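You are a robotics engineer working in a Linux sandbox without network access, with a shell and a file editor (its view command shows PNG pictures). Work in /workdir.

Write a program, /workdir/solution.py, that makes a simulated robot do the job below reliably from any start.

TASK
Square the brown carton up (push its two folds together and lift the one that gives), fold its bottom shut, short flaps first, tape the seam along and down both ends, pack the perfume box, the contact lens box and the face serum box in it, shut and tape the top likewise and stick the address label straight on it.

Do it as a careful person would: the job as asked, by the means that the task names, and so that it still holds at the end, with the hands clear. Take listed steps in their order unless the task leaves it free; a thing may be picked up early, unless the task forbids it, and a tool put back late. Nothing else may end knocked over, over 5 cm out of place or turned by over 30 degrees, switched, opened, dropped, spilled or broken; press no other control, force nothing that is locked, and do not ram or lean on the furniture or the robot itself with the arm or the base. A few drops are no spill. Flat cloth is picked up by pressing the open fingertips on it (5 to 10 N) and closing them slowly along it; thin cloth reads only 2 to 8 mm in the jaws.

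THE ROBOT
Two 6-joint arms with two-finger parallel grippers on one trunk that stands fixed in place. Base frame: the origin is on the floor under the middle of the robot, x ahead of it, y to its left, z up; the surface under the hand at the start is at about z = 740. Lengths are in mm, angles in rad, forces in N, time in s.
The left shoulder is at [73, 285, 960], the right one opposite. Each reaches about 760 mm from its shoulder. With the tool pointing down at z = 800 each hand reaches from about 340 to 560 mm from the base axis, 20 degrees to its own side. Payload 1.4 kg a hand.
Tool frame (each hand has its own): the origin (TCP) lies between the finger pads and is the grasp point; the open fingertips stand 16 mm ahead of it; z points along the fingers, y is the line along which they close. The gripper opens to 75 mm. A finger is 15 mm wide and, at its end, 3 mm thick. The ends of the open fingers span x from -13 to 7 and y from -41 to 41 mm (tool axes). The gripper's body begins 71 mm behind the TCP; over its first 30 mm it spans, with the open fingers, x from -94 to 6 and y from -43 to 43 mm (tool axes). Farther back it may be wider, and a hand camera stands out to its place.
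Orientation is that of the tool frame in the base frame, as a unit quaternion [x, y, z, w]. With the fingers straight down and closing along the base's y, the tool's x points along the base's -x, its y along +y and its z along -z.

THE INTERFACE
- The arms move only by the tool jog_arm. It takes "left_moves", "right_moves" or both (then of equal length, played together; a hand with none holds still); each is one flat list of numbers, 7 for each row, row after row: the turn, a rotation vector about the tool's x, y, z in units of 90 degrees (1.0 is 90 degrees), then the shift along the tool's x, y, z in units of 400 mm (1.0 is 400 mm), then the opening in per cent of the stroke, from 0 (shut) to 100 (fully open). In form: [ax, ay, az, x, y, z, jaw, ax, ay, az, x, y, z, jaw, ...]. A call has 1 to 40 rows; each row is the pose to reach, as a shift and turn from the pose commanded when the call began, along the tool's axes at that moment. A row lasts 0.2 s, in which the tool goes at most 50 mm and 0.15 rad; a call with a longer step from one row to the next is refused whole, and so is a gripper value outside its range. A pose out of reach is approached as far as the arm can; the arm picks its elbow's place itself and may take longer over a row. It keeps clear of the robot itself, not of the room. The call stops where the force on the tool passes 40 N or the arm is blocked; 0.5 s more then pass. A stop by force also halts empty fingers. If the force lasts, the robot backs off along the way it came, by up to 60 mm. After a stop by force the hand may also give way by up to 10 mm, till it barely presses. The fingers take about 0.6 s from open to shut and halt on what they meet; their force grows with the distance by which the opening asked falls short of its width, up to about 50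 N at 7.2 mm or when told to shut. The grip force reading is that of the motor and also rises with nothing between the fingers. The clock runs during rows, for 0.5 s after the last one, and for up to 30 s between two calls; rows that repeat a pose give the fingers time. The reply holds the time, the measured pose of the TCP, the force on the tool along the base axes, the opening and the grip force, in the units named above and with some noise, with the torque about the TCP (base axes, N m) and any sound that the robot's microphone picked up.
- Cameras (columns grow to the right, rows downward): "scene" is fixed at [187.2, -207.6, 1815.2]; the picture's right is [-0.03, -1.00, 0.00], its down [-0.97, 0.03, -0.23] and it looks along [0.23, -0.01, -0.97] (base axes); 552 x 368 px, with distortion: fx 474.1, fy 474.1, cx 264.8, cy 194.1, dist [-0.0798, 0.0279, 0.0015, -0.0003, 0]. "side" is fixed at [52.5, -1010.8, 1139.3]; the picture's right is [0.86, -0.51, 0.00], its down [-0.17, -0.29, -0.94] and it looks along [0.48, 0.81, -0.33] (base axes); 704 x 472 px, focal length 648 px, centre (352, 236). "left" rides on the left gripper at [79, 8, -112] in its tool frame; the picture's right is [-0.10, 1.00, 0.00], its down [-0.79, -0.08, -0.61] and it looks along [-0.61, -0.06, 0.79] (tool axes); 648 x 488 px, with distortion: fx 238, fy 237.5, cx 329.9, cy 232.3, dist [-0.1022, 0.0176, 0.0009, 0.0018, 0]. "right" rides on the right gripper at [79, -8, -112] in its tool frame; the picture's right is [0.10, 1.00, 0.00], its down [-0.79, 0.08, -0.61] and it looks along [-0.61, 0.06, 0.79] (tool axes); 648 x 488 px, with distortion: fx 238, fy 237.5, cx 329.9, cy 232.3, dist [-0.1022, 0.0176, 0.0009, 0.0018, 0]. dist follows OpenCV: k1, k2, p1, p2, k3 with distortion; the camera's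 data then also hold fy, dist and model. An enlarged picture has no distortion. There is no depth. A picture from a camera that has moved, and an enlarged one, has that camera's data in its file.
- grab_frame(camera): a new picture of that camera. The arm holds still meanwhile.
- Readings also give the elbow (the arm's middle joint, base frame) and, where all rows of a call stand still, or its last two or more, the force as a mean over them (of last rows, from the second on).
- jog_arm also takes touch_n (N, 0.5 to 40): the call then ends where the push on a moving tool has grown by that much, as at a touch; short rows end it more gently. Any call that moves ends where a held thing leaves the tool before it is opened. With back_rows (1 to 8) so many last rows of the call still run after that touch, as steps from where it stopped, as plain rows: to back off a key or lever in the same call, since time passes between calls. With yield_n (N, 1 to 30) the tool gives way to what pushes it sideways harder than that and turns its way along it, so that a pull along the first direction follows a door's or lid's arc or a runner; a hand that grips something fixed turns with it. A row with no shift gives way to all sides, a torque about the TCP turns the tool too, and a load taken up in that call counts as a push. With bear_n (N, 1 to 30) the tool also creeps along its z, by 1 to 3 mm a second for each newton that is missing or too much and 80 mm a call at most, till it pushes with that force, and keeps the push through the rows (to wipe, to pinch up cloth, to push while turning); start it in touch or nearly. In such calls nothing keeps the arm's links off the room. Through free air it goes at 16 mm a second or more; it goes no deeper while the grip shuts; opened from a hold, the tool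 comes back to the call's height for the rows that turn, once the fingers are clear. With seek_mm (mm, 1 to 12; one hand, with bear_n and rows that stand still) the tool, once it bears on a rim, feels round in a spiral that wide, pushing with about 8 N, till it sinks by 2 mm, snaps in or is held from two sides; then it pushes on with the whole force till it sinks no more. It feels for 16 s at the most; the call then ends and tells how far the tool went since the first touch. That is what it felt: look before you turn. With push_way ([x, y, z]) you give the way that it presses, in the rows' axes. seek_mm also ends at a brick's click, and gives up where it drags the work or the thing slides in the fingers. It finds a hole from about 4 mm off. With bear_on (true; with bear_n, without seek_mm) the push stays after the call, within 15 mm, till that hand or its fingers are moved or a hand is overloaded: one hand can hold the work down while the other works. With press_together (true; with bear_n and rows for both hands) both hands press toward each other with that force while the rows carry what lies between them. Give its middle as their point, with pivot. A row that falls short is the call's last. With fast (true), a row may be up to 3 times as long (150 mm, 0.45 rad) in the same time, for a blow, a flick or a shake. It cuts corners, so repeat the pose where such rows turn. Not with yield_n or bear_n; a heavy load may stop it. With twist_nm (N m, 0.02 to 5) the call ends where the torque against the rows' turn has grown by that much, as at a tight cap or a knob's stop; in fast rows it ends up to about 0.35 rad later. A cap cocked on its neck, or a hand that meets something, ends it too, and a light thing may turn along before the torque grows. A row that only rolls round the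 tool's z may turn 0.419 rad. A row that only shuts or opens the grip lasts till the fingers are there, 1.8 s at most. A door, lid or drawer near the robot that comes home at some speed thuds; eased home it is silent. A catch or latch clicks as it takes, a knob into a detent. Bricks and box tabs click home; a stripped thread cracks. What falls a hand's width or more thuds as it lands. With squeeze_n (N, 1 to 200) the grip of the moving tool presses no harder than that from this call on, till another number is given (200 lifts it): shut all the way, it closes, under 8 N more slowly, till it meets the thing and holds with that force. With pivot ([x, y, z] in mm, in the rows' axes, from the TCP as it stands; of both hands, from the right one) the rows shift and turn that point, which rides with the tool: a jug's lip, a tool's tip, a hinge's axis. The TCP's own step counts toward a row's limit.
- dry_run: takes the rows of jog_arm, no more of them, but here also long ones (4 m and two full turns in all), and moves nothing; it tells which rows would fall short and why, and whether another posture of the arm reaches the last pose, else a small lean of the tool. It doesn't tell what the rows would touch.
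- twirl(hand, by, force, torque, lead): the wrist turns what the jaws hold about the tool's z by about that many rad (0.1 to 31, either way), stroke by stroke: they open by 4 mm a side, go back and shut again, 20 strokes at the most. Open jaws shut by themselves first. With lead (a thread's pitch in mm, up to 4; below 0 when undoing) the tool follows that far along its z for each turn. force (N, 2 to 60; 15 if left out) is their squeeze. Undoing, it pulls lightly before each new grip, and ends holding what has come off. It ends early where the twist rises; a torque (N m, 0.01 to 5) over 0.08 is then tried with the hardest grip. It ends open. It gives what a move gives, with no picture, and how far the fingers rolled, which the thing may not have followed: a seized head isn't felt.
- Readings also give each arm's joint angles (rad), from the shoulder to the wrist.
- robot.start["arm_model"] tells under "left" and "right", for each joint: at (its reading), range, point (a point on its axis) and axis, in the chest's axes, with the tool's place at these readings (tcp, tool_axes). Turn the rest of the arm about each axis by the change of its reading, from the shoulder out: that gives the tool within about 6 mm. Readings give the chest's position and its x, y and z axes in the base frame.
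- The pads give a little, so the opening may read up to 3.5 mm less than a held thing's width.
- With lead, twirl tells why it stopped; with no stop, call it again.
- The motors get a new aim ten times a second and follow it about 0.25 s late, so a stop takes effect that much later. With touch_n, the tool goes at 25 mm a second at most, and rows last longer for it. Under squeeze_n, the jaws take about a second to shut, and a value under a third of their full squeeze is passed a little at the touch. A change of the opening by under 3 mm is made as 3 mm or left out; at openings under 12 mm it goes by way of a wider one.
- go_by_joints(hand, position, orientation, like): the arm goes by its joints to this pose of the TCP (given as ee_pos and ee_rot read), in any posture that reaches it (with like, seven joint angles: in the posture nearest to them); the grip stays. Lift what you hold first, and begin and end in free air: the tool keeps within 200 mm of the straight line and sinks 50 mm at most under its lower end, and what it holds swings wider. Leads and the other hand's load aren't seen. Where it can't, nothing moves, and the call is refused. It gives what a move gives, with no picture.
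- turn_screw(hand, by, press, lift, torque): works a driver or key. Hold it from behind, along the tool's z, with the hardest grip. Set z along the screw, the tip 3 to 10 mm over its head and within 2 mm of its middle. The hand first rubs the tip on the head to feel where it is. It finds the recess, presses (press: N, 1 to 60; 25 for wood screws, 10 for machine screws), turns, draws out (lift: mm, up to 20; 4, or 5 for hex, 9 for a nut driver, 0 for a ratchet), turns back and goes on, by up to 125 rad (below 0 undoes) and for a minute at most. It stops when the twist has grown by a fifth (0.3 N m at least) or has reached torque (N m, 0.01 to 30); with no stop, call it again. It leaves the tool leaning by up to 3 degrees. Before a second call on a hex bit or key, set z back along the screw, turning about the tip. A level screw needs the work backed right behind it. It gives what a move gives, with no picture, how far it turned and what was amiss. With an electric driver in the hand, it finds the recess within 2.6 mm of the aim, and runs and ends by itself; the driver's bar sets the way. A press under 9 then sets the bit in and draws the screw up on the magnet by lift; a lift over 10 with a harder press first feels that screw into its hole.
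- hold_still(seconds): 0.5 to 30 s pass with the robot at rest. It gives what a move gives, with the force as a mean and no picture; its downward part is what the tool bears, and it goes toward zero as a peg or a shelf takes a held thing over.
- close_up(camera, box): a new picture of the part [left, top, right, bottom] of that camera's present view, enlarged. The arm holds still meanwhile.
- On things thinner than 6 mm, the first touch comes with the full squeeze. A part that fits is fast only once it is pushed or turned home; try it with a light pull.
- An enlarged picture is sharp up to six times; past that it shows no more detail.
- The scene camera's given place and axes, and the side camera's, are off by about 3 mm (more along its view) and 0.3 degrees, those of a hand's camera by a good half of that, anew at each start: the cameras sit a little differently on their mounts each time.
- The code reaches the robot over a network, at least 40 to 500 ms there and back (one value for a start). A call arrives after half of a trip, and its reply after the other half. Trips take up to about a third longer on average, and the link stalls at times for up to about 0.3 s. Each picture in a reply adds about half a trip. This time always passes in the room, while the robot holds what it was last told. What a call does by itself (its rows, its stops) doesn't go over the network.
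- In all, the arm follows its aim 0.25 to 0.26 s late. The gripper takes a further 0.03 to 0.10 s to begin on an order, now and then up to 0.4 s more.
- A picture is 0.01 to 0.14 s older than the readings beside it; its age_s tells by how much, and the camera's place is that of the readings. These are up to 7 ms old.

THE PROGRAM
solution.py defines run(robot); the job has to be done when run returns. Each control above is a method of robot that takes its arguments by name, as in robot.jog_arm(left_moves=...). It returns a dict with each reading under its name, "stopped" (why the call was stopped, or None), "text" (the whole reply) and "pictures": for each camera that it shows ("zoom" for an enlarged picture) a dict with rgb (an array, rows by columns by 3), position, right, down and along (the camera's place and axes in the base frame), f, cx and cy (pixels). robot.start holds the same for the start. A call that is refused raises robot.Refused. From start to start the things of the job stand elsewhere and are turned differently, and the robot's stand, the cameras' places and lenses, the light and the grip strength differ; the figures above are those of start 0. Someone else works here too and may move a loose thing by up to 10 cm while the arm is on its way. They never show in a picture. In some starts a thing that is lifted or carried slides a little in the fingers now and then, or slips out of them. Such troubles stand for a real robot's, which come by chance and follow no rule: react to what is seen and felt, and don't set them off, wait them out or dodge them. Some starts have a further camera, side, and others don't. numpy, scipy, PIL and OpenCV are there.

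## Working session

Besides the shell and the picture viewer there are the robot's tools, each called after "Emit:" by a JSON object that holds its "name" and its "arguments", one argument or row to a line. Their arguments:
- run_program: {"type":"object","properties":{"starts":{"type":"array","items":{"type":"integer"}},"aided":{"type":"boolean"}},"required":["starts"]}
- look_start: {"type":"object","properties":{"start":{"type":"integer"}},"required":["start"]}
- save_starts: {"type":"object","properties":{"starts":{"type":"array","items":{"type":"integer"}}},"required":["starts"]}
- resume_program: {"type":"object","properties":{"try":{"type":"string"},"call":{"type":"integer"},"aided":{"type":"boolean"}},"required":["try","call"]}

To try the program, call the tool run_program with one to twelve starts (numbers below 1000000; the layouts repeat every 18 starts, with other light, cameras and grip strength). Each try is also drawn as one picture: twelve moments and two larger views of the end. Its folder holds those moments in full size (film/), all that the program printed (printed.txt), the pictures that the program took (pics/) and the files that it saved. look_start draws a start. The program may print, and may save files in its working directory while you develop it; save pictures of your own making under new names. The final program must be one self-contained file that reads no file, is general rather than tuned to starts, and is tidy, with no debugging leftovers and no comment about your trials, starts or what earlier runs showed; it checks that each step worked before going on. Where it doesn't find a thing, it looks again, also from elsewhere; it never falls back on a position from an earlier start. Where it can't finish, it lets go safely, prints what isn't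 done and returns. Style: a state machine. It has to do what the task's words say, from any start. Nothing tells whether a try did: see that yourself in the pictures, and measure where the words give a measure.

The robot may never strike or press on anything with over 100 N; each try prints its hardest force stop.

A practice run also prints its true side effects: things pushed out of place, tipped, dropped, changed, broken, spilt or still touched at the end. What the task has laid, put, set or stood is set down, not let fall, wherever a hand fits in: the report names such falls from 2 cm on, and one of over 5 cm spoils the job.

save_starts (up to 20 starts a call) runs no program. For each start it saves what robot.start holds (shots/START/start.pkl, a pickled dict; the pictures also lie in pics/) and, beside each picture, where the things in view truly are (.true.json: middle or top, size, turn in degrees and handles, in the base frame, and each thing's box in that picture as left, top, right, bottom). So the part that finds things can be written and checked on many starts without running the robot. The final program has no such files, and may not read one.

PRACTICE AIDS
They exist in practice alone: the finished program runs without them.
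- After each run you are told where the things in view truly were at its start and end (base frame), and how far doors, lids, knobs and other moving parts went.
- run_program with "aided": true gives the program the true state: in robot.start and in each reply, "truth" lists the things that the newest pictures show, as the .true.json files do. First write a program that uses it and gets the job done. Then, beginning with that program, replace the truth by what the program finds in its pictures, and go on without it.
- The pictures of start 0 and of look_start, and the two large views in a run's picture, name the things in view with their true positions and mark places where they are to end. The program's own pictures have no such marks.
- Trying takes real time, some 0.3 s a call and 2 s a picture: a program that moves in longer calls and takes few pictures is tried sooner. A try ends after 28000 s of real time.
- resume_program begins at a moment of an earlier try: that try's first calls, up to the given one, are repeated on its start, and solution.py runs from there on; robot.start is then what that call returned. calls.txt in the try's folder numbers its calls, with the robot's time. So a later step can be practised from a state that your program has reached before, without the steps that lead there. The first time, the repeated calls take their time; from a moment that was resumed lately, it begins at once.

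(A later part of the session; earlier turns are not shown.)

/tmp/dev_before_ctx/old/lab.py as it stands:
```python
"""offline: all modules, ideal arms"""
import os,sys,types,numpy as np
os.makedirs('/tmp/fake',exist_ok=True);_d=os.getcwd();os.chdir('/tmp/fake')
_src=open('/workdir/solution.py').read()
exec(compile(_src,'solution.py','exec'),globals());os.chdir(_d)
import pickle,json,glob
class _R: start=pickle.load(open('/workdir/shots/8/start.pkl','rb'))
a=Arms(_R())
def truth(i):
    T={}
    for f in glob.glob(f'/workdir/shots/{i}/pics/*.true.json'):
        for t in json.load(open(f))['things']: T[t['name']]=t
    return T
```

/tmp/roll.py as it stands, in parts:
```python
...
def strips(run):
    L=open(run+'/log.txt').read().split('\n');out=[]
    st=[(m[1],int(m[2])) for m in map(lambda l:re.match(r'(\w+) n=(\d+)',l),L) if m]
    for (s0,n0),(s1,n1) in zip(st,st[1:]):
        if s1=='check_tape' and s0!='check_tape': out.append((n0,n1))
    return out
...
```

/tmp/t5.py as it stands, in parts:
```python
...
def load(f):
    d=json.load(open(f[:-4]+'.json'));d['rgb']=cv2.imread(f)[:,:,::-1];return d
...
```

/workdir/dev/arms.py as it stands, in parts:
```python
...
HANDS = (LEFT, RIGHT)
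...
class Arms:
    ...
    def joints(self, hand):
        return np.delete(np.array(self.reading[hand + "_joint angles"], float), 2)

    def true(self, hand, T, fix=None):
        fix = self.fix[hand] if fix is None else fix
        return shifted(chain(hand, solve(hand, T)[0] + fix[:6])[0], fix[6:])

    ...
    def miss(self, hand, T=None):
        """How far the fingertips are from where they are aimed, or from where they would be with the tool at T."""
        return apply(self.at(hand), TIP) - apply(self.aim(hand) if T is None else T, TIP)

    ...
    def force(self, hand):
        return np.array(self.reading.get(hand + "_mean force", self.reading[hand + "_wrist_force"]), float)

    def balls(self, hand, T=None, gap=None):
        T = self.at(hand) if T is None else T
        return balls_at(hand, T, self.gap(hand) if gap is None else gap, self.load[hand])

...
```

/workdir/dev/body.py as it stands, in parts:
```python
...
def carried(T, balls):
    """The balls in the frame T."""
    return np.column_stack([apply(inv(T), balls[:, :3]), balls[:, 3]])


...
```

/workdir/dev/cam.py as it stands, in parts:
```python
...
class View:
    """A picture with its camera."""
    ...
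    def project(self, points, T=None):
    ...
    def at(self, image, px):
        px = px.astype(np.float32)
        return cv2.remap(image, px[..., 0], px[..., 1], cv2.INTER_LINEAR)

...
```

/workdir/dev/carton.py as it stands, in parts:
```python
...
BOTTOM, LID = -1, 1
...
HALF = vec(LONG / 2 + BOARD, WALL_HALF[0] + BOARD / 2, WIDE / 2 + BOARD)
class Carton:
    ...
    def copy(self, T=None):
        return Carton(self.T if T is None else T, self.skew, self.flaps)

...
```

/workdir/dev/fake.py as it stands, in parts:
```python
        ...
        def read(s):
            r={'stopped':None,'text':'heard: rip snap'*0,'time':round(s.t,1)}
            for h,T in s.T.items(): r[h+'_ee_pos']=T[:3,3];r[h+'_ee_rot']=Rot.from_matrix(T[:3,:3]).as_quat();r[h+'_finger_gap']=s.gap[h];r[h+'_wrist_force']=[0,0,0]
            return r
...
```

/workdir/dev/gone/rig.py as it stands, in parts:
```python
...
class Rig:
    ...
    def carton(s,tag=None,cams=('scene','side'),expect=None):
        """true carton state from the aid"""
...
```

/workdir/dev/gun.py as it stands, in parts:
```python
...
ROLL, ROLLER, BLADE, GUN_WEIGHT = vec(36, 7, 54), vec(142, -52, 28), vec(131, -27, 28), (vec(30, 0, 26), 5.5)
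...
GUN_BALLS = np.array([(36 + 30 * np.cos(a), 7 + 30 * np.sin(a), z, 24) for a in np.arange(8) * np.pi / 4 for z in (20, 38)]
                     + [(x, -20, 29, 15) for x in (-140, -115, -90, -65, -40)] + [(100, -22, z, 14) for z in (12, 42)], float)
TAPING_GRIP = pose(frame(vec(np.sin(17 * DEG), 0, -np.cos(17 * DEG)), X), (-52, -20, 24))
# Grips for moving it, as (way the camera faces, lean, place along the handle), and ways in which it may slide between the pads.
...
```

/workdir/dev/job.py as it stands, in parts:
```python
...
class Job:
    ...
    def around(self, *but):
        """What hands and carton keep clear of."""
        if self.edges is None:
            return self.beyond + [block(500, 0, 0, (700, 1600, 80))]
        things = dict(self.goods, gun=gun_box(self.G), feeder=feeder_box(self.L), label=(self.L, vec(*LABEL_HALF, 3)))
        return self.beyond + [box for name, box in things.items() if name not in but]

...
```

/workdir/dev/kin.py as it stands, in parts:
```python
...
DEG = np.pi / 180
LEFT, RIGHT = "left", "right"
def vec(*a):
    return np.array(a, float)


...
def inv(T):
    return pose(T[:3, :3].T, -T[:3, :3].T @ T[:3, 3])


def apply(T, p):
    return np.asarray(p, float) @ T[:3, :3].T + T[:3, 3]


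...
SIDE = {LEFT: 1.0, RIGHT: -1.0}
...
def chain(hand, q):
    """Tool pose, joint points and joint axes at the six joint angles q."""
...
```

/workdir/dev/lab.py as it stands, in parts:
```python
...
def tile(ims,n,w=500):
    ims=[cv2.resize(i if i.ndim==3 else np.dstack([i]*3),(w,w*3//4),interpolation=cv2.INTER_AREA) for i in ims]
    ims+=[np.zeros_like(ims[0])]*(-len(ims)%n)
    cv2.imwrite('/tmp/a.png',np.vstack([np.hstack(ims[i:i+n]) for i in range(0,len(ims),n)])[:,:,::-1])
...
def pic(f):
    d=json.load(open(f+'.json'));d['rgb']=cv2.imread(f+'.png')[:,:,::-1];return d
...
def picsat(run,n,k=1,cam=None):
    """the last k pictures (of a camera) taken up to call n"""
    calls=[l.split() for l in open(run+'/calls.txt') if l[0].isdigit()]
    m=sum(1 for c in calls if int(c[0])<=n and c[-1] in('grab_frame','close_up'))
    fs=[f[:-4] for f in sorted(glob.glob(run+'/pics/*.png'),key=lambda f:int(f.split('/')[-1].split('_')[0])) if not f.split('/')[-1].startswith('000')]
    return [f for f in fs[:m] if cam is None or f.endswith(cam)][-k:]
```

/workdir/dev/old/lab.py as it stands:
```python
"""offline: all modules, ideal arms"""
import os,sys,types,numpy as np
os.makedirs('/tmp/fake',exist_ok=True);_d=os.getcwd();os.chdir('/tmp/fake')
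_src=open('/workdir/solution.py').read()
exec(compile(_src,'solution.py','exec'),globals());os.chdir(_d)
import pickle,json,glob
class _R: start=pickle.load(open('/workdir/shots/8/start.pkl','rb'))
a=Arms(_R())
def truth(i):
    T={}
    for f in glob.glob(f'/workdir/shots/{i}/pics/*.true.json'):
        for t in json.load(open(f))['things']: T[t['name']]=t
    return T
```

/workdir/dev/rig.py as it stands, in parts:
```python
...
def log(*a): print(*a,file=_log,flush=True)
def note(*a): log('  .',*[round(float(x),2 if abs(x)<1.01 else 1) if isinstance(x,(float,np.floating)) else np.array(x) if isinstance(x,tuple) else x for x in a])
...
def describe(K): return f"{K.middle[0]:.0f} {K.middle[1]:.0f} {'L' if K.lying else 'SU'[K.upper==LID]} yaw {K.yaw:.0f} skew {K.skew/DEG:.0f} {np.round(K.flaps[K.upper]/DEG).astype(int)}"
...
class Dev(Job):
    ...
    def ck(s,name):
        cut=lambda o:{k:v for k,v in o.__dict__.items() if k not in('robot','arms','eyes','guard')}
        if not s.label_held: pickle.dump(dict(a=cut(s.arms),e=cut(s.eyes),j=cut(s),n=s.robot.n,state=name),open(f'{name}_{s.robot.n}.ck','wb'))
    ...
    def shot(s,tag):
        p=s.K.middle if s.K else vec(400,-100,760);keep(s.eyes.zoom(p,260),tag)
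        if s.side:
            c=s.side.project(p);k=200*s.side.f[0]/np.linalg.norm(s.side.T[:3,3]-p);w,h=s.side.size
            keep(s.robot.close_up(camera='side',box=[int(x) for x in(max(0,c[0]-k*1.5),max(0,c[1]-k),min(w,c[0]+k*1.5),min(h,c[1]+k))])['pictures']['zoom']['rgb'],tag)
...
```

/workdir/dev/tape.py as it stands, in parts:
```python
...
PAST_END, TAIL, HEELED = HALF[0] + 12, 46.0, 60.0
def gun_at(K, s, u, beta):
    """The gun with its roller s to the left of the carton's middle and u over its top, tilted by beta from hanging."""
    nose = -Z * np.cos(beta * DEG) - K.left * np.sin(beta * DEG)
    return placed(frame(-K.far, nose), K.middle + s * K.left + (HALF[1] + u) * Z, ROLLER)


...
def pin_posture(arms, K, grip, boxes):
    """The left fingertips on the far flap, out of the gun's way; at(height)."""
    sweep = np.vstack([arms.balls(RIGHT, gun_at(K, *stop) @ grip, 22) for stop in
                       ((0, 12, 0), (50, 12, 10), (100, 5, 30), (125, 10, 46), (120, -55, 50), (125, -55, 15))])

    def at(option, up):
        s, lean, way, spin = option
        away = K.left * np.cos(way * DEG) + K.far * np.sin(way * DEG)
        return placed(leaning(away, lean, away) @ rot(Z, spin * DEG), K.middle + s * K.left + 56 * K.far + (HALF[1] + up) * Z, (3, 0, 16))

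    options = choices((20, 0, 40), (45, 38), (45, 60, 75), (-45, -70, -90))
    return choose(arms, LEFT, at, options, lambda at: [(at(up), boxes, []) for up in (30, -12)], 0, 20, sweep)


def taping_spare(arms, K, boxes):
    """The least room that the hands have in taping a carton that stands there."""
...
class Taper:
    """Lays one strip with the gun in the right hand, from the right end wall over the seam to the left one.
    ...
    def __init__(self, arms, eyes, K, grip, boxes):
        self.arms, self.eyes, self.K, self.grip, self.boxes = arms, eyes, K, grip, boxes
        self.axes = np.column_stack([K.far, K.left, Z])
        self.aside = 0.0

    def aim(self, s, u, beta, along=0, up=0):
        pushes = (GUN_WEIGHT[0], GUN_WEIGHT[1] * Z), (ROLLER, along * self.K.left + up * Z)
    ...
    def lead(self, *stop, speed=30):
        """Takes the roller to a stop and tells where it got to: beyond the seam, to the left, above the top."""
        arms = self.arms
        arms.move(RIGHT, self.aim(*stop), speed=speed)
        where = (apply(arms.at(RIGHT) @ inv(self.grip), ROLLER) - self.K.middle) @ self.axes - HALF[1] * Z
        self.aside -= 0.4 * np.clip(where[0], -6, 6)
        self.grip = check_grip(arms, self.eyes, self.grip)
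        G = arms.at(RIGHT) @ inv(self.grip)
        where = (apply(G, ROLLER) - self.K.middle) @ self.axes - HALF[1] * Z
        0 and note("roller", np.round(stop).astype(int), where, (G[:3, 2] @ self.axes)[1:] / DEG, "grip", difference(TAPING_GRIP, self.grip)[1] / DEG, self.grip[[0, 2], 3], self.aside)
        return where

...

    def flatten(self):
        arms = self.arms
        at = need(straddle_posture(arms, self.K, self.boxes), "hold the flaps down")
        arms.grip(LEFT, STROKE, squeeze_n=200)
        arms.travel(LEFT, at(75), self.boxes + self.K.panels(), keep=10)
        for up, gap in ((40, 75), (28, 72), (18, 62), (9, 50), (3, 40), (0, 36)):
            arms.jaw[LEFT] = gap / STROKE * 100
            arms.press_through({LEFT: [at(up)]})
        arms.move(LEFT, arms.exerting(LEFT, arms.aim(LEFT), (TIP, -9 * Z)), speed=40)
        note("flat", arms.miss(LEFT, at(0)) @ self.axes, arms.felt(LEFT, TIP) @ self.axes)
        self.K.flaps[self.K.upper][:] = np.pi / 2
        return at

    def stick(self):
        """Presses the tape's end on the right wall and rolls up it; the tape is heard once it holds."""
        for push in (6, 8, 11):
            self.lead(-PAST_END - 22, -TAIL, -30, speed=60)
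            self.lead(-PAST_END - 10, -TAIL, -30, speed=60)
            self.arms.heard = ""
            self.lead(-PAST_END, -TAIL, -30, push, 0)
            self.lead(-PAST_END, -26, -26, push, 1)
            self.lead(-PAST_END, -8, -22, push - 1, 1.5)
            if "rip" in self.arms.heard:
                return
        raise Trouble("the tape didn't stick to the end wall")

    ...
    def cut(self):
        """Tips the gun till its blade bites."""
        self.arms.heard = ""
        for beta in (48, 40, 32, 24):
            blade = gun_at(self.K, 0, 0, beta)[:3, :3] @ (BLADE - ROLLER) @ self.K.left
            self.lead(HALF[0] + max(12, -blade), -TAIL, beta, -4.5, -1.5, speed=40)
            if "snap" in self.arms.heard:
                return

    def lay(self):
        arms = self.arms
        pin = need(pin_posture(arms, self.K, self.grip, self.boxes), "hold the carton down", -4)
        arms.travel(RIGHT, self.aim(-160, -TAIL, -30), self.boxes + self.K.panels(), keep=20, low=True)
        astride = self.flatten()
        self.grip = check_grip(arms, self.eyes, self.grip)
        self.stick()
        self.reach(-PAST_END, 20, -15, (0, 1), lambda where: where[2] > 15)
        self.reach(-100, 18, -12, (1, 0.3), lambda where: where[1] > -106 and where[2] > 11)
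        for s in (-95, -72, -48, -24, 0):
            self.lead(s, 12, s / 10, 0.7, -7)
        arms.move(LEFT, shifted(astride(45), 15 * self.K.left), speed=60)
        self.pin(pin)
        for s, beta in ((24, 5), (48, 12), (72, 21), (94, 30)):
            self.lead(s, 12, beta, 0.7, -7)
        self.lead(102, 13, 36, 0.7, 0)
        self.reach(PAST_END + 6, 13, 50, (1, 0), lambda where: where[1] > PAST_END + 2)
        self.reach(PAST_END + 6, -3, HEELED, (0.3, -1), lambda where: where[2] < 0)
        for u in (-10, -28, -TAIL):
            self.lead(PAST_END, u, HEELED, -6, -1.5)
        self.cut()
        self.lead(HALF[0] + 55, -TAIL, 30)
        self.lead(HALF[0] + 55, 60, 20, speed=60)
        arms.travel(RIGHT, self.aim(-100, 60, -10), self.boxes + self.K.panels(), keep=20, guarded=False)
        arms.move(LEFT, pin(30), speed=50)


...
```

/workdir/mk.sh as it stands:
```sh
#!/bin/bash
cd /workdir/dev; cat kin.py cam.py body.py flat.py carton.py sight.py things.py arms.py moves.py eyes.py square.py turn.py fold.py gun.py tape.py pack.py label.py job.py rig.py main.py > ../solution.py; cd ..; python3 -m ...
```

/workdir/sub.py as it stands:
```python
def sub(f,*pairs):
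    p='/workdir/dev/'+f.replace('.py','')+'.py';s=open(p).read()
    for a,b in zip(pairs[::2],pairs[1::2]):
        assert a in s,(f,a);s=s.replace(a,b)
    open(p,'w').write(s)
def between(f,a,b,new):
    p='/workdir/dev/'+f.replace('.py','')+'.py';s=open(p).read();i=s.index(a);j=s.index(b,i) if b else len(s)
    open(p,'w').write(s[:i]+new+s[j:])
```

```bash
cd /workdir && cat > /tmp/e.py <<'E'
exec(open('/tmp/roll.py').read().split("if __name__")[0])
for run in sorted(glob.glob('runs/090_*')):
    L=open(run+'/log.txt').read().split('\n')
    for n0,n1 in strips(run):
        i=next(k for k,l in enumerate(L) if l.startswith(f'check_tape n={n1} '))
        p=max(k for k in range(i) if '. pin ' in L[k]);f=max(k for k in range(i) if '. flat ' in L[k])
        J=ck(f'{run}/check_tape_{n1}.ck');K=J.K
        seen=next(l for l in L[i:] if '. seen' in l).split();tape=next(l for l in L[i:] if '. tape ' in l).split()[2:]
        d=pickle.load(open(f'{run}/check_tape_{n1}.ck','rb'));mount=d['e']['mount'][RIGHT];A=J.arms;ax=np.column_stack([K.far,K.left,Z]);ws=[]
        for fn in picsat(run,n1,16,'right'):
            T=A.true(RIGHT,View(pic(fn),white=np.ones(3)).T@inv(mount));G=T@inv(J.grip);n=G[:3,0]@ax
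            if np.arctan2(-n[1],-n[2])/DEG>55: ws.append(((apply(G,ROLLER)-K.middle)@ax-HALF[1]*Z)[:2].round().astype(int).tolist())
        J.arms.load[RIGHT]=carried(J.grip,GUN_BALLS)
        print(run[9:],'SU'[K.upper==LID],'rips',''.join(L[f:p]).count('rip'),''.join(L[p:i]).count('rip'),tape,'moved',np.round((vec(float(seen[2]),float(seen[3]),0)-K.middle)@ax[:,:2]),round(float(seen[6])-K.yaw),ws[-3:],pin_posture(A,K,J.grip,J.around('gun')).at.args[0],L[p][8:].split(']')[2])
E
python3 /tmp/e.py
```

```text
start1008 S rips 9 8 ['1.0', '1.0', '1.0'] moved [1. 8.] 0 [[-7, 117], [-6, 117], [-3, 117]] (20, 45, 45, -45)  [  1.6   0.9 -12.7
start1008 U rips 10 5 ['1.0', '0.0', '1.0'] moved [0. 0.] 0 [[-9, 112], [-7, 113], [-5, 113]] (20, 45, 45, -45)  [  1.    0.7 -13.1
start1008 U rips 8 6 ['1.0', '0.5', '1.0'] moved [-0.  0.] 0 [[-12, 112], [-10, 112], [-7, 112]] (20, 45, 45, -45)  [  1.3   1.6 -12.9
start1011 S rips 8 7 ['1.0', '1.0', '1.0'] moved [3. 1.] 1 [[-5, 118], [-4, 116], [-4, 117]] (20, 45, 45, -45)  [  1.2   1.5 -12.8
start1011 U rips 9 8 ['1.0', '1.0', '1.0'] moved [-1.  2.] 0 [[-8, 121], [-6, 121], [-4, 121]] (20, 45, 45, -45)  [  0.2  -0.6 -15.1
start1020 S rips 7 5 ['1.0', '0.23', '1.0'] moved [0. 3.] 1 [[-11, 113], [-9, 113], [-5, 113]] (20, 45, 45, -45)  [  1.1   0.6 -13.1
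start1020 S rips 7 6 ['1.0', '0.61', '1.0'] moved [2. 2.] 0 [[-10, 113], [-9, 113], [-6, 113]] (20, 45, 45, -45)  [ -0.2  -1.2 -14.5
start1020 U rips 10 6 ['1.0', '0.5', '1.0'] moved [-1. -0.] 0 [[-11, 114], [-9, 114], [-8, 115]] (20, 45, 45, -45)  [  1.7   1.6 -12.4
start1025 S rips 8 8 ['1.0', '1.0', '1.0'] moved [ 3. 32.] 0 [[-5, 122], [-3, 122], [-2, 122]] (20, 45, 45, -45)  [  0.5   0.3 -15.1
start1025 U rips 9 8 ['1.0', '1.0', '1.0'] moved [-0.  7.] -1 [[-5, 123], [-4, 123], [-2, 123]] (20, 45, 45, -45)  [ -2.6  -7.8 -20.8
start2000 S rips 9 8 ['1.0', '0.89', '1.0'] moved [3. 9.] 3 [[-3, 122], [-2, 122], [-2, 122]] (20, 45, 45, -45)  [  2.1   2.1 -12. 
start2000 U rips 9 8 ['1.0', '1.0', '1.0'] moved [1. 0.] -1 [[-3, 120], [-3, 120], [-1, 120]] (20, 45, 45, -45)  [  1.3   1.1 -13. 
start2003 S rips 6 9 ['1.0', '1.0', '1.0'] moved [ 5. 12.] 3 [[-7, 125], [-5, 124], [-4, 124]] (20, 45, 45, -45)  [  0.6  -0.1 -13.1
start2003 U rips 8 10 ['1.0', '1.0', '1.0'] moved [0. 2.] 0 [[-4, 121], [0, 121], [1, 122]] (40, 45, 45, -45)  [  0.6   0.1 -13.1
start2005 S rips 11 8 ['1.0', '1.0', '1.0'] moved [4. 7.] 3 [[-4, 119], [-3, 120], [-1, 119]] (20, 45, 45, -45)  [  0.1   0.4 -13.8
start2005 U rips 9 9 ['1.0', '1.0', '1.0'] moved [0. 2.] 0 [[-6, 119], [-6, 120], [-5, 120]] (20, 45, 45, -45)  [  0.2   0.2 -14.2
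start2006 S rips 8 8 ['1.0', '1.0', '1.0'] moved [3. 7.] 2 [[-2, 121], [-1, 121], [0, 122]] (20, 45, 45, -45)  [  1.5   1.2 -14. 
start2006 U rips 9 8 ['1.0', '1.0', '1.0'] moved [-1.  2.] 0 [[-2, 122], [-2, 123], [-2, 123]] (20, 45, 45, -45)  [  1.6   1.4 -14. 
start2008 S rips 8 8 ['1.0', '1.0', '1.0'] moved [1. 9.] 0 [[-1, 124], [0, 124], [1, 124]] (20, 45, 45, -45)  [  1.5   1.1 -13.7
start2008 U rips 7 9 ['1.0', '1.0', '1.0'] moved [ 1. 11.] -1 [[-1, 127], [0, 127], [0, 127]] (20, 45, 45, -45)  [  1.3   0.9 -14.7
start2013 S rips 6 7 ['0.9', '1.0', '1.0'] moved [ 1. 12.] -1 [[1, 120], [1, 121], [1, 121]] (20, 45, 45, -45)  [ -0.3  -0.7 -15.9
start2013 U rips 8 10 ['1.0', '1.0', '1.0'] moved [-0.  5.] 0 [[2, 117], [4, 118], [4, 118]] (20, 45, 45, -45)  [ -0.1  -0.3 -16.1
start2014 S rips 8 7 ['1.0', '1.0', '1.0'] moved [1. 9.] 0 [[-5, 122], [-4, 123], [-3, 123]] (20, 45, 45, -45)  [ -0.1  -0.7 -14.2
start2014 U rips 9 8 ['1.0', '1.0', '1.0'] moved [-0.  1.] 0 [[-4, 119], [-3, 119], [-2, 119]] (20, 45, 45, -45)  [  0.7   0.2 -14.1
```

```bash
cd /workdir && grep -B4 -A2 "leant" runs/090_start2003/log.txt runs/090_start2013/log.txt -h | cut -c1-170; echo; grep -c leant runs/08[5-9]*/log.txt | grep -v ':0'; grep -h leant runs/08[5-9]*/log.txt | sed 's/.*\] //' | sort | uniq -c
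```

```text
  .rip
  .rip
  .rip
  .snap, rip
   TEXT[897] the left forearm leant on something, up to 6 N
  .snap
check_tape n=900 t=1838 cpu=152
--
  .rip
  .rip
  .rip
  .snap
   TEXT[427] the left forearm leant on something, up to 5 N
check_tape n=430 t=667 cpu=52
  . seen 356 -130 S yaw 38 skew 90 [90 90 90 90] 0.83
--
  .rip
  .rip
  .rip
  .snap, rip, snap, rip
   TEXT[940] the left forearm leant on something, up to 9 N
  .snap
   TEXT[942] the left forearm leant on something, up to 5 N
check_tape n=943 t=1487 cpu=131
  . seen 359 -135 U yaw 37 skew 90 [90 90 90 90] 0.86

runs/086_start77/log.txt:1
runs/089_start66/log.txt:2
      1 the left forearm leant on something, up to 10 N
      1 the left forearm leant on something, up to 4 N
      1 the left forearm leant on something, up to 5 N
```

```bash
cd /workdir && cat > /tmp/e.py <<'E'
exec(open('/tmp/roll.py').read().split("if __name__")[0])
NOSE=np.array([(142,-52,z,12) for z in (12,28,44)]+[(120,-38,z,14) for z in (12,42)],float)
for s,k in ((2013,0),(2013,1),(2003,1),(2008,1),(1011,0)):
    run=f'runs/090_start{s}';n0,n1=strips(run)[k]
    J=ck(f'{run}/check_tape_{n1}.ck');K=J.K;A=J.arms
    A.load[RIGHT]=carried(J.grip,GUN_BALLS);P=pin_posture(A,K,J.grip,J.around('gun'));L=A.balls(LEFT,P.at(0),0)
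    A.load[RIGHT]=carried(J.grip,np.vstack([GUN_BALLS,NOSE]))
    out=[]
    for stop in ((48,12,12),(94,12,30),(126,13,50),(120,-10,60),(120,-46,60),(125,-46,24),(163,-46,30),(163,0,25),(163,60,20),(100,60,10),(0,60,0)):
        R=A.balls(RIGHT,gun_at(K,*stop)@J.grip,22);D=np.linalg.norm(L[:,None,:3]-R[None,:,:3],axis=2)-L[:,None,3]-R[None,:,3];i,j=np.unravel_index(D.argmin(),D.shape)
        out.append(f'{D.min():.0f}({i-len(L)},{j-len(R)})')
    print(s,k,describe(K),P.at.args,round(P.spare),*out)
    print([l.strip() for l in open(run+'/calls.txt') if l.split()[0].isdigit() and n1-7<=int(l.split()[0])<=n1])
print(len(GUN_BALLS))
E
python3 /tmp/e.py; cat > /tmp/e2.py <<'E'
exec(open('dev/lab.py').read())
r='runs/090_start2013'
tile([(255*(cv2.imread(f+'.png')[:,:,::-1]/255.)**.7).astype(np.uint8) for f in picsat(r,943,4,'right')],2,560)
E
python3 /tmp/e2.py
```

```text
2013 0 363 -140 S yaw 39 skew 90 [90 90 90 90] ((20, 45, 45, -45),) 20 32(-43,-11) 37(-31,-37) 35(-5,-21) 59(-10,-23) 58(-10,-35) 35(-31,-33) 52(-4,-21) 59(-10,-16) 61(-3,-92) 39(-31,-16) 45(-41,-14)
['423 655.4 s jog_arm', '424 655.5 s grab_frame', '425 657.5 s jog_arm', '426 657.6 s grab_frame', '427 660.6 s jog_arm', '428 660.7 s grab_frame', '429 665.1 s jog_arm', '430 667.1 s jog_arm']
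2013 1 362 -139 U yaw 37 skew 90 [90 90 90 90] ((20, 45, 45, -45),) 20 32(-43,-11) 37(-31,-37) 57(-5,-21) 59(-10,-23) 58(-10,-35) 35(-31,-33) 57(-10,-37) 49(-4,-21) 53(-3,-92) 39(-31,-16) 45(-41,-14)
['936 1475.0 s jog_arm', '937 1475.0 s grab_frame', '938 1477.3 s jog_arm', '939 1477.3 s grab_frame', '940 1480.4 s jog_arm', '941 1480.4 s grab_frame', '942 1484.7 s jog_arm', '943 1486.6 s jog_arm']
2003 1 404 -112 U yaw 38 skew 90 [90 90 90 90] ((40, 45, 45, -45),) 20 27(-48,-14) 35(-31,-37) 44(-5,-60) 58(-10,-23) 60(-10,-37) 31(-31,-33) 51(-31,-35) 38(-4,-21) 43(-3,-92) 33(-31,-11) 49(-41,-14)
['893 1823.5 s jog_arm', '894 1823.9 s grab_frame', '895 1826.6 s jog_arm', '896 1827.0 s grab_frame', '897 1830.6 s jog_arm', '898 1831.0 s grab_frame', '899 1835.6 s jog_arm', '900 1837.9 s jog_arm']
2008 1 363 -140 U yaw 38 skew 90 [90 90 90 90] ((20, 45, 45, -45),) 20 32(-43,-11) 37(-31,-37) 61(-10,-16) 59(-10,-23) 58(-10,-35) 35(-31,-33) 57(-10,-37) 54(-4,-21) 59(-3,-92) 39(-31,-16) 45(-41,-14)
['906 1822.6 s jog_arm', '907 1823.0 s grab_frame', '908 1825.5 s jog_arm', '909 1825.9 s grab_frame', '910 1829.4 s jog_arm', '911 1829.8 s grab_frame', '912 1835.0 s jog_arm', '913 1837.3 s jog_arm']
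1011 0 385 -142 S yaw 44 skew 90 [90 90 90 90] ((20, 45, 45, -45),) 20 32(-43,-11) 37(-31,-37) 55(-5,-21) 59(-10,-23) 58(-10,-35) 35(-31,-33) 57(-10,-37) 59(-10,-16) 61(-10,-14) 39(-31,-16) 45(-41,-14)
['365 583.9 s jog_arm', '366 584.0 s grab_frame', '367 586.0 s jog_arm', '368 586.0 s grab_frame', '369 589.1 s jog_arm', '370 589.1 s grab_frame', '371 593.3 s jog_arm', '372 595.3 s jog_arm']
23
```

View /tmp/a.png

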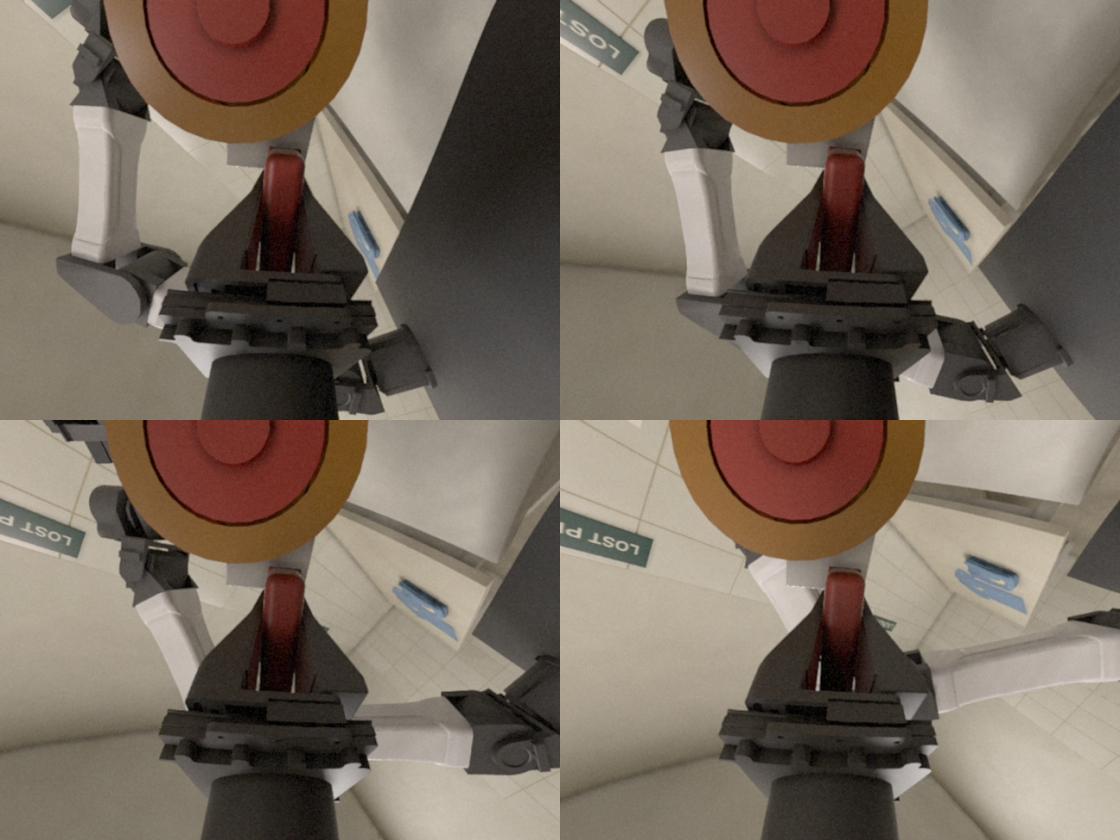

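```bash
cd /workdir && cat > /tmp/e2.py <<'E'
exec(open('/tmp/roll.py').read().split("if __name__")[0])
run='runs/090_start2013';n0,n1=strips(run)[1]
J=ck(f'{run}/check_tape_{n1}.ck');K=J.K;A=J.arms
d=pickle.load(open(f'{run}/check_tape_{n1}.ck','rb'));mount=d['e']['mount'][RIGHT]
P=pin_posture(A,K,J.grip,J.around('gun'));L=A.balls(LEFT,P.at(0),0)[-9:]
ims=[]
for f in picsat(run,943,4,'right')[1:]:
    D=pic(f);T=A.true(RIGHT,View(D,white=np.ones(3)).T@inv(mount));v=View(D,T@mount)
    im=(255*(D['rgb']/255.)**.7).astype(np.uint8).copy()
    for b in L:
        p=v.project(b[:3]);cv2.circle(im,(int(p[0]),int(p[1])),int(b[3]*238/np.linalg.norm(b[:3]-v.T[:3,3])),(0,255,0),1)
    ims.append(im)
    G=T@inv(J.grip);print(np.round(apply(inv(G),L[:,:3])).astype(int).tolist())
tile(ims,3,520)
E
python3 /tmp/e2.py; sed -n 1,60p dev/kin.py | grep -n -A22 "MOUNT" | head -70
```

```text
[[58, 161, -134], [68, 187, -141], [21, 169, -128], [-23, 156, -117], [-249, 63, -54], [-204, 81, -67], [-159, 100, -79], [-114, 119, -92], [-69, 137, -104]]
[[22, 161, -133], [24, 188, -140], [-15, 157, -127], [-54, 131, -116], [-240, -26, -53], [-203, 5, -66], [-166, 37, -79], [-128, 68, -91], [-91, 100, -104]]
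[[70, 107, -137], [68, 134, -142], [33, 98, -130], [-1, 67, -118], [-164, -115, -55], [-131, -79, -68], [-99, -42, -80], [-66, -6, -93], [-34, 31, -106]]
```

View /tmp/a.png

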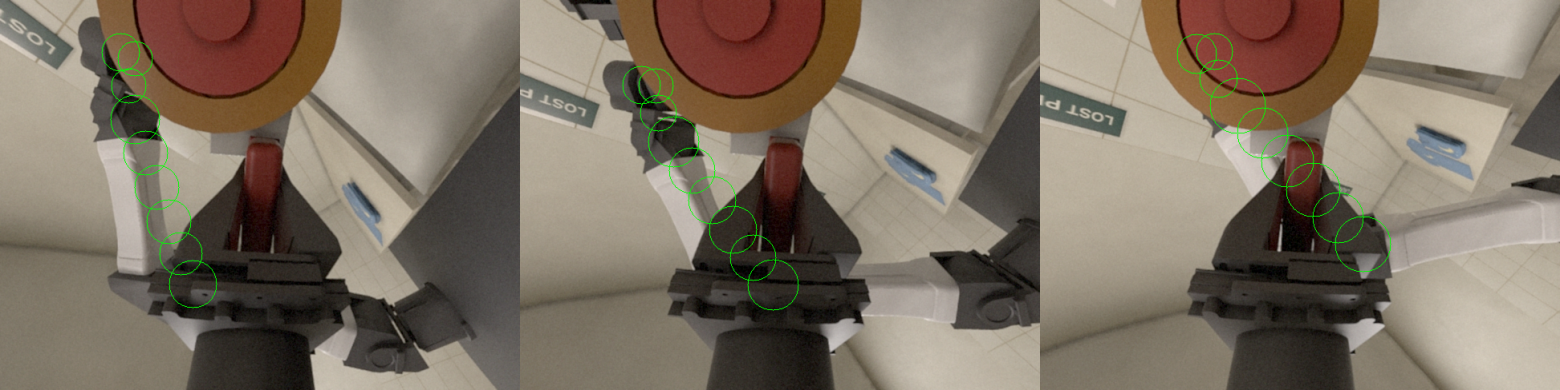

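```bash
cd /workdir && sed -n '/^LEFT/,$p' dev/kin.py | head -75; cat > /tmp/e2.py <<'E'
exec(open('/tmp/roll.py').read().split("if __name__")[0])
run='runs/090_start2013';n0,n1=strips(run)[1]
J=ck(f'{run}/check_tape_{n1}.ck');K=J.K;A=J.arms
P=pin_posture(A,K,J.grip,J.around('gun'));print(A.balls(LEFT,P.at(30),0)[-9:].round().tolist());print(A.balls(LEFT)[-9:].round().tolist());print(A.reading['left_elbow'],A.fix[LEFT]/np.r_[[DEG]*6,1,1,1],A.fix[RIGHT]/np.r_[[DEG]*6,1,1,1])
print(chain(LEFT,A.joints(LEFT))[1].round())
E
python3 /tmp/e2.py
```

```text
LEFT, RIGHT = "left", "right"


def vec(*a):
    return np.array(a, float)


def unit(v):
    v = np.asarray(v, float)
    return v / np.linalg.norm(v)


def wrap(a):
    return (a + np.pi) % (2 * np.pi) - np.pi


def rot(axis, angle):
    return cv2.Rodrigues(unit(axis) * angle)[0]


def rotvec(R):
    return Rot.from_matrix(R).as_rotvec()


def pose(R, p):
    T = np.eye(4)
    T[:3, :3], T[:3, 3] = R, p
    return T


def inv(T):
    return pose(T[:3, :3].T, -T[:3, :3].T @ T[:3, 3])


def apply(T, p):
    return np.asarray(p, float) @ T[:3, :3].T + T[:3, 3]


def shifted(T, d):
    return pose(T[:3, :3], T[:3, 3] + d)


def turned(T, axis, angle, about):
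    R = rot(axis, angle)
    return pose(R @ T[:3, :3], about + R @ (T[:3, 3] - about))


def frame(z, x):
    """Axes with the given z, and x as near to the given one as can be."""
    z = unit(z)
    x = unit(x - z * np.dot(x, z))
    return np.column_stack([x, np.cross(z, x), z])


def blend(A, B, s):
    R = A[:3, :3] @ cv2.Rodrigues(rotvec(A[:3, :3].T @ B[:3, :3]) * s)[0]
    return pose(R, A[:3, 3] + s * (B[:3, 3] - A[:3, 3]))


def apart(A, B):
    """Distance and angle between two poses."""
    c = (np.trace(A[:3, :3].T @ B[:3, :3]) - 1) / 2
    return np.linalg.norm(A[:3, 3] - B[:3, 3]), np.arccos(np.clip(c, -1, 1))


# ---------------------------------------------------------------- arm model

SIDE = {LEFT: 1.0, RIGHT: -1.0}
MOUNT = {LEFT: vec(60, 300, 960), RIGHT: vec(60, -300, 960)}
SHOULDER, UPPER, FORE, WRIST, HAND, OFFSET, BEND = 20.0, 264.0, 252.2, 74.0, 166.3, 44.0, 0.2402
Q_LOW = vec(-2.583, -1.536, 0.035, -1.536, 0.035, -2.059)
Q_HIGH = vec(3.019, 2.059, 2.96, 1.536, 3.107, 2.059)


def chain(hand, q):
[[471.0, -10.0, 1043.0, 32.0], [491.0, -26.0, 1056.0, 37.0], [452.0, 4.0, 1073.0, 32.0], [418.0, 30.0, 1093.0, 42.0], [222.0, 178.0, 1151.0, 42.0], [261.0, 148.0, 1139.0, 36.0], [300.0, 118.0, 1128.0, 36.0], [339.0, 89.0, 1116.0, 36.0], [378.0, 59.0, 1105.0, 36.0]]
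[[470.0, -11.0, 1041.0, 32.0], [490.0, -26.0, 1053.0, 37.0], [451.0, 3.0, 1071.0, 32.0], [417.0, 29.0, 1091.0, 42.0], [221.0, 178.0, 1151.0, 42.0], [261.0, 148.0, 1139.0, 36.0], [300.0, 118.0, 1127.0, 36.0], [339.0, 89.0, 1115.0, 36.0], [378.0, 59.0, 1103.0, 36.0]]
[235.1, 174.0, 1137.2] [ -0.3   0.5  -1.1  -2.6   0.4  -0.1 -21.9  -2.2   1.4] [-0.5 -0.8  0.5 -0.3  0.1 -1.1 -5.1 -0.4 -3.7]
[[  60.  300.  960.]
 [  76.  288.  960.]
 [ 235.  174. 1137.]
 [ 436.   29. 1089.]
 [ 458.   13. 1020.]
 [ 458.   13. 1020.]]
```

```bash
cd /workdir
cat > /tmp/e.py <<'E'
from sub import *
sub('gun','''[(100, -22, z, 14) for z in (12, 42)], float)''','''[(100, -22, z, 14) for z in (12, 42)]
                     + [(142, -52, z, 12) for z in (12, 28, 44)] + [(122, -36, z, 12) for z in (12, 44)], float)''')
sub('tape','''        self.aside = 0.0
''','''        self.aside = 0.0
        self.walls = {hand: SIDE[hand] * PAST_END for hand in HANDS}
''','''        0 and note("roller"''','''        note("roller"''',
'''    def flatten(self):''','''    def bear(self, end, u, beta, push, up):
        """Presses the roller on the left or right end wall, and notes where that wall is felt to be."""
        s = self.lead(self.walls[end], u, beta, -SIDE[end] * push, up)[1]
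        self.walls[end] = np.clip(s, SIDE[end] * PAST_END - 10, SIDE[end] * PAST_END + 10)

    def flatten(self):''',
'''            self.lead(-PAST_END, -TAIL, -30, push, 0)
            self.lead(-PAST_END, -26, -26, push, 1)
            self.lead(-PAST_END, -8, -22, push - 1, 1.5)
''','''            for stop in ((-TAIL, -30, push, 0), (-TAIL, -30, push, 0), (-26, -26, push, 1), (-8, -22, push - 1, 1.5)):
                self.bear(RIGHT, *stop)
''','''            self.lead(HALF[0] + max(12, -blade), -TAIL, beta, -4.5, -1.5, speed=40)''',
'''            self.lead(self.walls[LEFT] + max(0, -blade - 12), -TAIL, beta, -4.5, -1.5, speed=40)''',
'''        for u in (-10, -28, -TAIL):
            self.lead(PAST_END, u, HEELED, -6, -1.5)
''','''        for u, up in ((-7, 0), (-7, 0), (-10, -1), (-28, -1.5), (-TAIL, -1.5)):
            self.bear(LEFT, u, HEELED, 6, up)
''')
E
PYTHONPATH=. python3 /tmp/e.py; ls runs/090_start2013/*.ck runs/090_start1020/*.ck | grep -E 'fold_longs|tape'; cat > dev/main.py <<'E'
def run(robot):
    import glob
    J = Dev(robot, 'turn_over', resume=('090_start2013', 329))
    lead = Taper.lead
    def spy(self, s, u, beta, *a, **k):
        if u == 60:
            for v in (-20, 7, 34):
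                lead(self, s, v, 30 - (v + 46) / 10.6, **k)
                note('left', self.arms.miss(LEFT), self.arms.force(LEFT)); J.shot('rise')
        w = lead(self, s, u, beta, *a, **k)
        if s > 150: J.shot('out'); note('left', self.arms.miss(LEFT), self.arms.force(LEFT))
        return w
    Taper.lead = spy
    J.run()
E
```

```text
runs/090_start1020/check_tape_418.ck
runs/090_start1020/check_tape_527.ck
runs/090_start1020/check_tape_916.ck
runs/090_start1020/fold_longs_285.ck
runs/090_start1020/fold_longs_307.ck
runs/090_start1020/fold_longs_783.ck
runs/090_start1020/fold_longs_805.ck
runs/090_start1020/tape_433.ck
runs/090_start2013/check_tape_430.ck
runs/090_start2013/check_tape_943.ck
runs/090_start2013/fold_longs_299.ck
runs/090_start2013/fold_longs_321.ck
runs/090_start2013/fold_longs_814.ck
runs/090_start2013/fold_longs_836.ck
```

```bash
cd /workdir && cat >> dev/rig.py <<'E'
def which(robot,*cands):
    def t(run,n): return next(float(l.split()[1]) for l in open(f'/workdir/runs/{run}/calls.txt') if l.split()[0]==str(n))
    return min(cands,key=lambda c:abs(t(*c)-robot.start['time']))
E
cat > dev/main.py <<'E'
def run(robot):
    J = Dev(robot, 'turn_over', resume=which(robot, ('090_start2013', 321), ('090_start1020', 307)))
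    lead = Taper.lead
    def spy(self, s, u, beta, *a, **k):
        if u == 60:
            for v in (-20, 7, 34):
                lead(self, s, v, 30 - (v + 46) / 10.6, **k)
                note('left', self.arms.miss(LEFT), self.arms.force(LEFT)); J.shot('rise')
        w = lead(self, s, u, beta, *a, **k)
        if s > 150: J.shot('out'); note('left', self.arms.miss(LEFT), self.arms.force(LEFT))
        return w
    Taper.lead = spy
    J.run()
E
./mk.sh; cat > /tmp/e2.py <<'E'
exec(open('dev/lab.py').read())
for f in glob.glob('runs/090_*/check_tape_*.ck'):
    J=ck(f);A=J.arms;A.load[RIGHT]=carried(J.grip,GUN_BALLS);P=pin_posture(A,J.K,J.grip,J.around('gun'));print(P.at.args[0],round(P.spare),round(taping_spare(A,J.K,J.around('gun'))),end=' | ')
E
python3 /tmp/e2.py; ls runs/090_start2013/pics/000*
```

```text
(20, 45, 45, -70) 19 6 | (20, 45, 45, -70) 17 -3 | (20, 45, 60, -90) 20 3 | (20, 45, 60, -90) 20 5 | (20, 45, 45, -70) 19 6 | (20, 45, 60, -90) 20 6 | (20, 45, 45, -70) 19 3 | (20, 45, 45, -70) 19 6 | (20, 45, 45, -70) 19 3 | (20, 45, 45, -70) 19 1 | (20, 45, 45, -70) 19 6 | (20, 45, 60, -90) 20 4 | (20, 45, 45, -70) 19 3 | (20, 45, 45, -70) 19 6 | (20, 45, 60, -45) 19 6 | (20, 45, 45, -45) 19 0 | (20, 45, 45, -70) 19 6 | (20, 45, 60, -45) 19 5 | (20, 45, 45, -70) 19 6 | (20, 45, 45, -70) 19 4 | (20, 45, 60, -45) 19 6 | (20, 45, 45, -70) 19 4 | (20, 45, 45, -70) 19 6 | (20, 45, 45, -70) 19 6 | runs/090_start2013/pics/000_left.json
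runs/090_start2013/pics/000_left.png
runs/090_start2013/pics/000_right.json
runs/090_start2013/pics/000_right.png
runs/090_start2013/pics/000_scene.json
runs/090_start2013/pics/000_scene.png
runs/090_start2013/pics/000_side.json
runs/090_start2013/pics/000_side.png
```

```bash
cd /workdir && sed -i 's/for up in (30, -12)\], 0, 20, sweep)/for up in (30, -12)], 0, 15, sweep)/' dev/tape.py && ./mk.sh && python3 /tmp/e2.py
```

```text
(20, 45, 45, -45) 15 5 | (20, 45, 45, -45) 15 -3 | (20, 45, 45, -45) 15 3 | (20, 45, 45, -45) 15 5 | (20, 45, 45, -45) 15 5 | (20, 45, 45, -45) 15 5 | (20, 45, 45, -45) 15 3 | (20, 45, 45, -45) 15 5 | (20, 45, 45, -45) 15 3 | (20, 45, 45, -45) 15 1 | (20, 45, 45, -45) 15 5 | (20, 45, 45, -45) 15 4 | (20, 45, 45, -45) 15 3 | (20, 45, 45, -45) 15 5 | (20, 45, 45, -45) 15 5 | (20, 45, 45, -45) 15 0 | (20, 45, 45, -45) 15 5 | (20, 45, 45, -45) 15 5 | (20, 45, 45, -45) 15 5 | (20, 45, 45, -45) 15 4 | (20, 45, 45, -45) 15 5 | (20, 45, 45, -45) 15 4 | (20, 45, 45, -45) 15 5 | (20, 45, 45, -45) 15 5 | 
```

Emit:
{"name": "resume_program", "arguments": {
  "try": "090_start2013",
  "call": 321
}}

```text
start 2013: the program ran to its end; ended at 677 s after 135 calls; force stops 0; side effects: none; picture: runs/091_start2013/film.png
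truly, at the start (base frame, mm): brown carton middle [387.0, -120.0, 742.0], turned -83.0 degrees; perfume box middle [371.0, 71.0, 758.0], turned -76.0 degrees; brown carton inside top [342.0, -126.0, 818.0], turned -83.0 degrees; contact lens box middle [436.0, 280.0, 753.0], turned -6.0 degrees; face serum box middle [272.0, 127.0, 757.0], turned -149.0 degrees; address label middle [519.0, 78.0, 815.0], turned -68.0 degrees; brown carton left bottom flap middle [299.0, -100.0, 748.0], turned to 0.0 degrees (shut 90.0, open 0.0); brown carton front bottom flap middle [299.0, -131.0, 742.0], turned to 0.0 degrees (shut 90.0, open 0.0); brown carton left wall middle [383.0, -90.0, 748.0], turned to 2.0 degrees (shut 90.0, open 0.0); brown carton back bottom flap middle [316.0, -280.0, 751.0], turned to 0.0 degrees (shut 90.0, open 0.0); brown carton left top flap middle [467.0, -80.0, 748.0], turned to 0.0 degrees (shut 90.0, open 0.0); brown carton front top flap middle [475.0, -110.0, 742.0], turned to 0.0 degrees (shut 90.0, open 0.0); brown carton back wall middle [405.0, -269.0, 751.0], turned to 178.0 degrees (shut 90.0, open 0.0); brown carton back top flap middle [493.0, -258.0, 751.0], turned to 0.0 degrees (shut 90.0, open 0.0); label feeder middle [550.0, 91.0, 777.0], turned -68.0 degrees
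truly, at the end (base frame, mm): brown carton middle [302.0, -177.0, 866.0], turned -51.0 degrees; perfume box middle [289.0, 166.0, 758.0], turned -94.0 degrees; brown carton inside top [361.0, -128.0, 911.0], turned -51.0 degrees; contact lens box middle [436.0, 280.0, 753.0], turned -6.0 degrees; face serum box middle [384.0, 185.0, 757.0], turned 165.0 degrees; address label middle [519.0, 78.0, 815.0], turned -68.0 degrees; brown carton back bottom flap middle [393.0, -106.0, 917.0], turned to 90.3 degrees (shut 90.0, open 0.0); brown carton back wall middle [423.0, -82.0, 866.0], turned to 91.0 degrees (shut 90.0, open 0.0); brown carton left bottom flap middle [319.0, -76.0, 913.0], turned to 90.0 degrees (shut 90.0, open 0.0); brown carton front bottom flap middle [331.0, -153.0, 917.0], turned to 90.2 degrees (shut 90.0, open 0.0); brown carton right bottom flap middle [406.0, -183.0, 913.0], turned to 90.0 degrees (shut 90.0, open 0.0); red tape gun middle [483.0, -480.0, 769.0], turned 65.0 degrees; brown carton left wall middle [295.0, -46.0, 866.0], turned to 89.0 degrees (shut 90.0, open 0.0); brown carton right wall middle [429.0, -213.0, 866.0], turned to 89.0 degrees (shut 90.0, open 0.0); brown carton back top flap middle [423.0, -82.0, 778.0], turned to 0.4 degrees (shut 90.0, open 0.0); brown carton left top flap middle [295.0, -46.0, 782.0], turned to 0.0 degrees (shut 90.0, open 0.0)
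truly, parts that move: brown carton left bottom flap turns from 90 (shut) to 0 (open) degrees: 0 at the start, 0 to 140.6 on the way, 90 at the end; brown carton front bottom flap turns from 90 (shut) to 0 (open) degrees: 0 at the start, -26.9 to 90.3 on the way, 90.2 at the end; brown carton left wall turns from 90 (shut) to 0 (open) degrees: 2 at the start, 2 to 133.1 on the way, 89 at the end; brown carton back bottom flap turns from 90 (shut) to 0 (open) degrees: 0 at the start, -17.3 to 90.3 on the way, 90.3 at the end; brown carton left top flap turns from 90 (shut) to 0 (open) degrees: 0 at the start, 0 to 0 on the way, 0 at the end; brown carton front top flap turns from 90 (shut) to 0 (open) degrees: 0 at the start, -0.3 to 5.6 on the way, 0.4 at the end; brown carton back wall turns from 90 (shut) to 0 (open) degrees: 178 at the start, 46.9 to 178 on the way, 91 at the end; brown carton back top flap turns from 90 (shut) to 0 (open) degrees: 0 at the start, -0.3 to 2.2 on the way, 0.4 at the end
```

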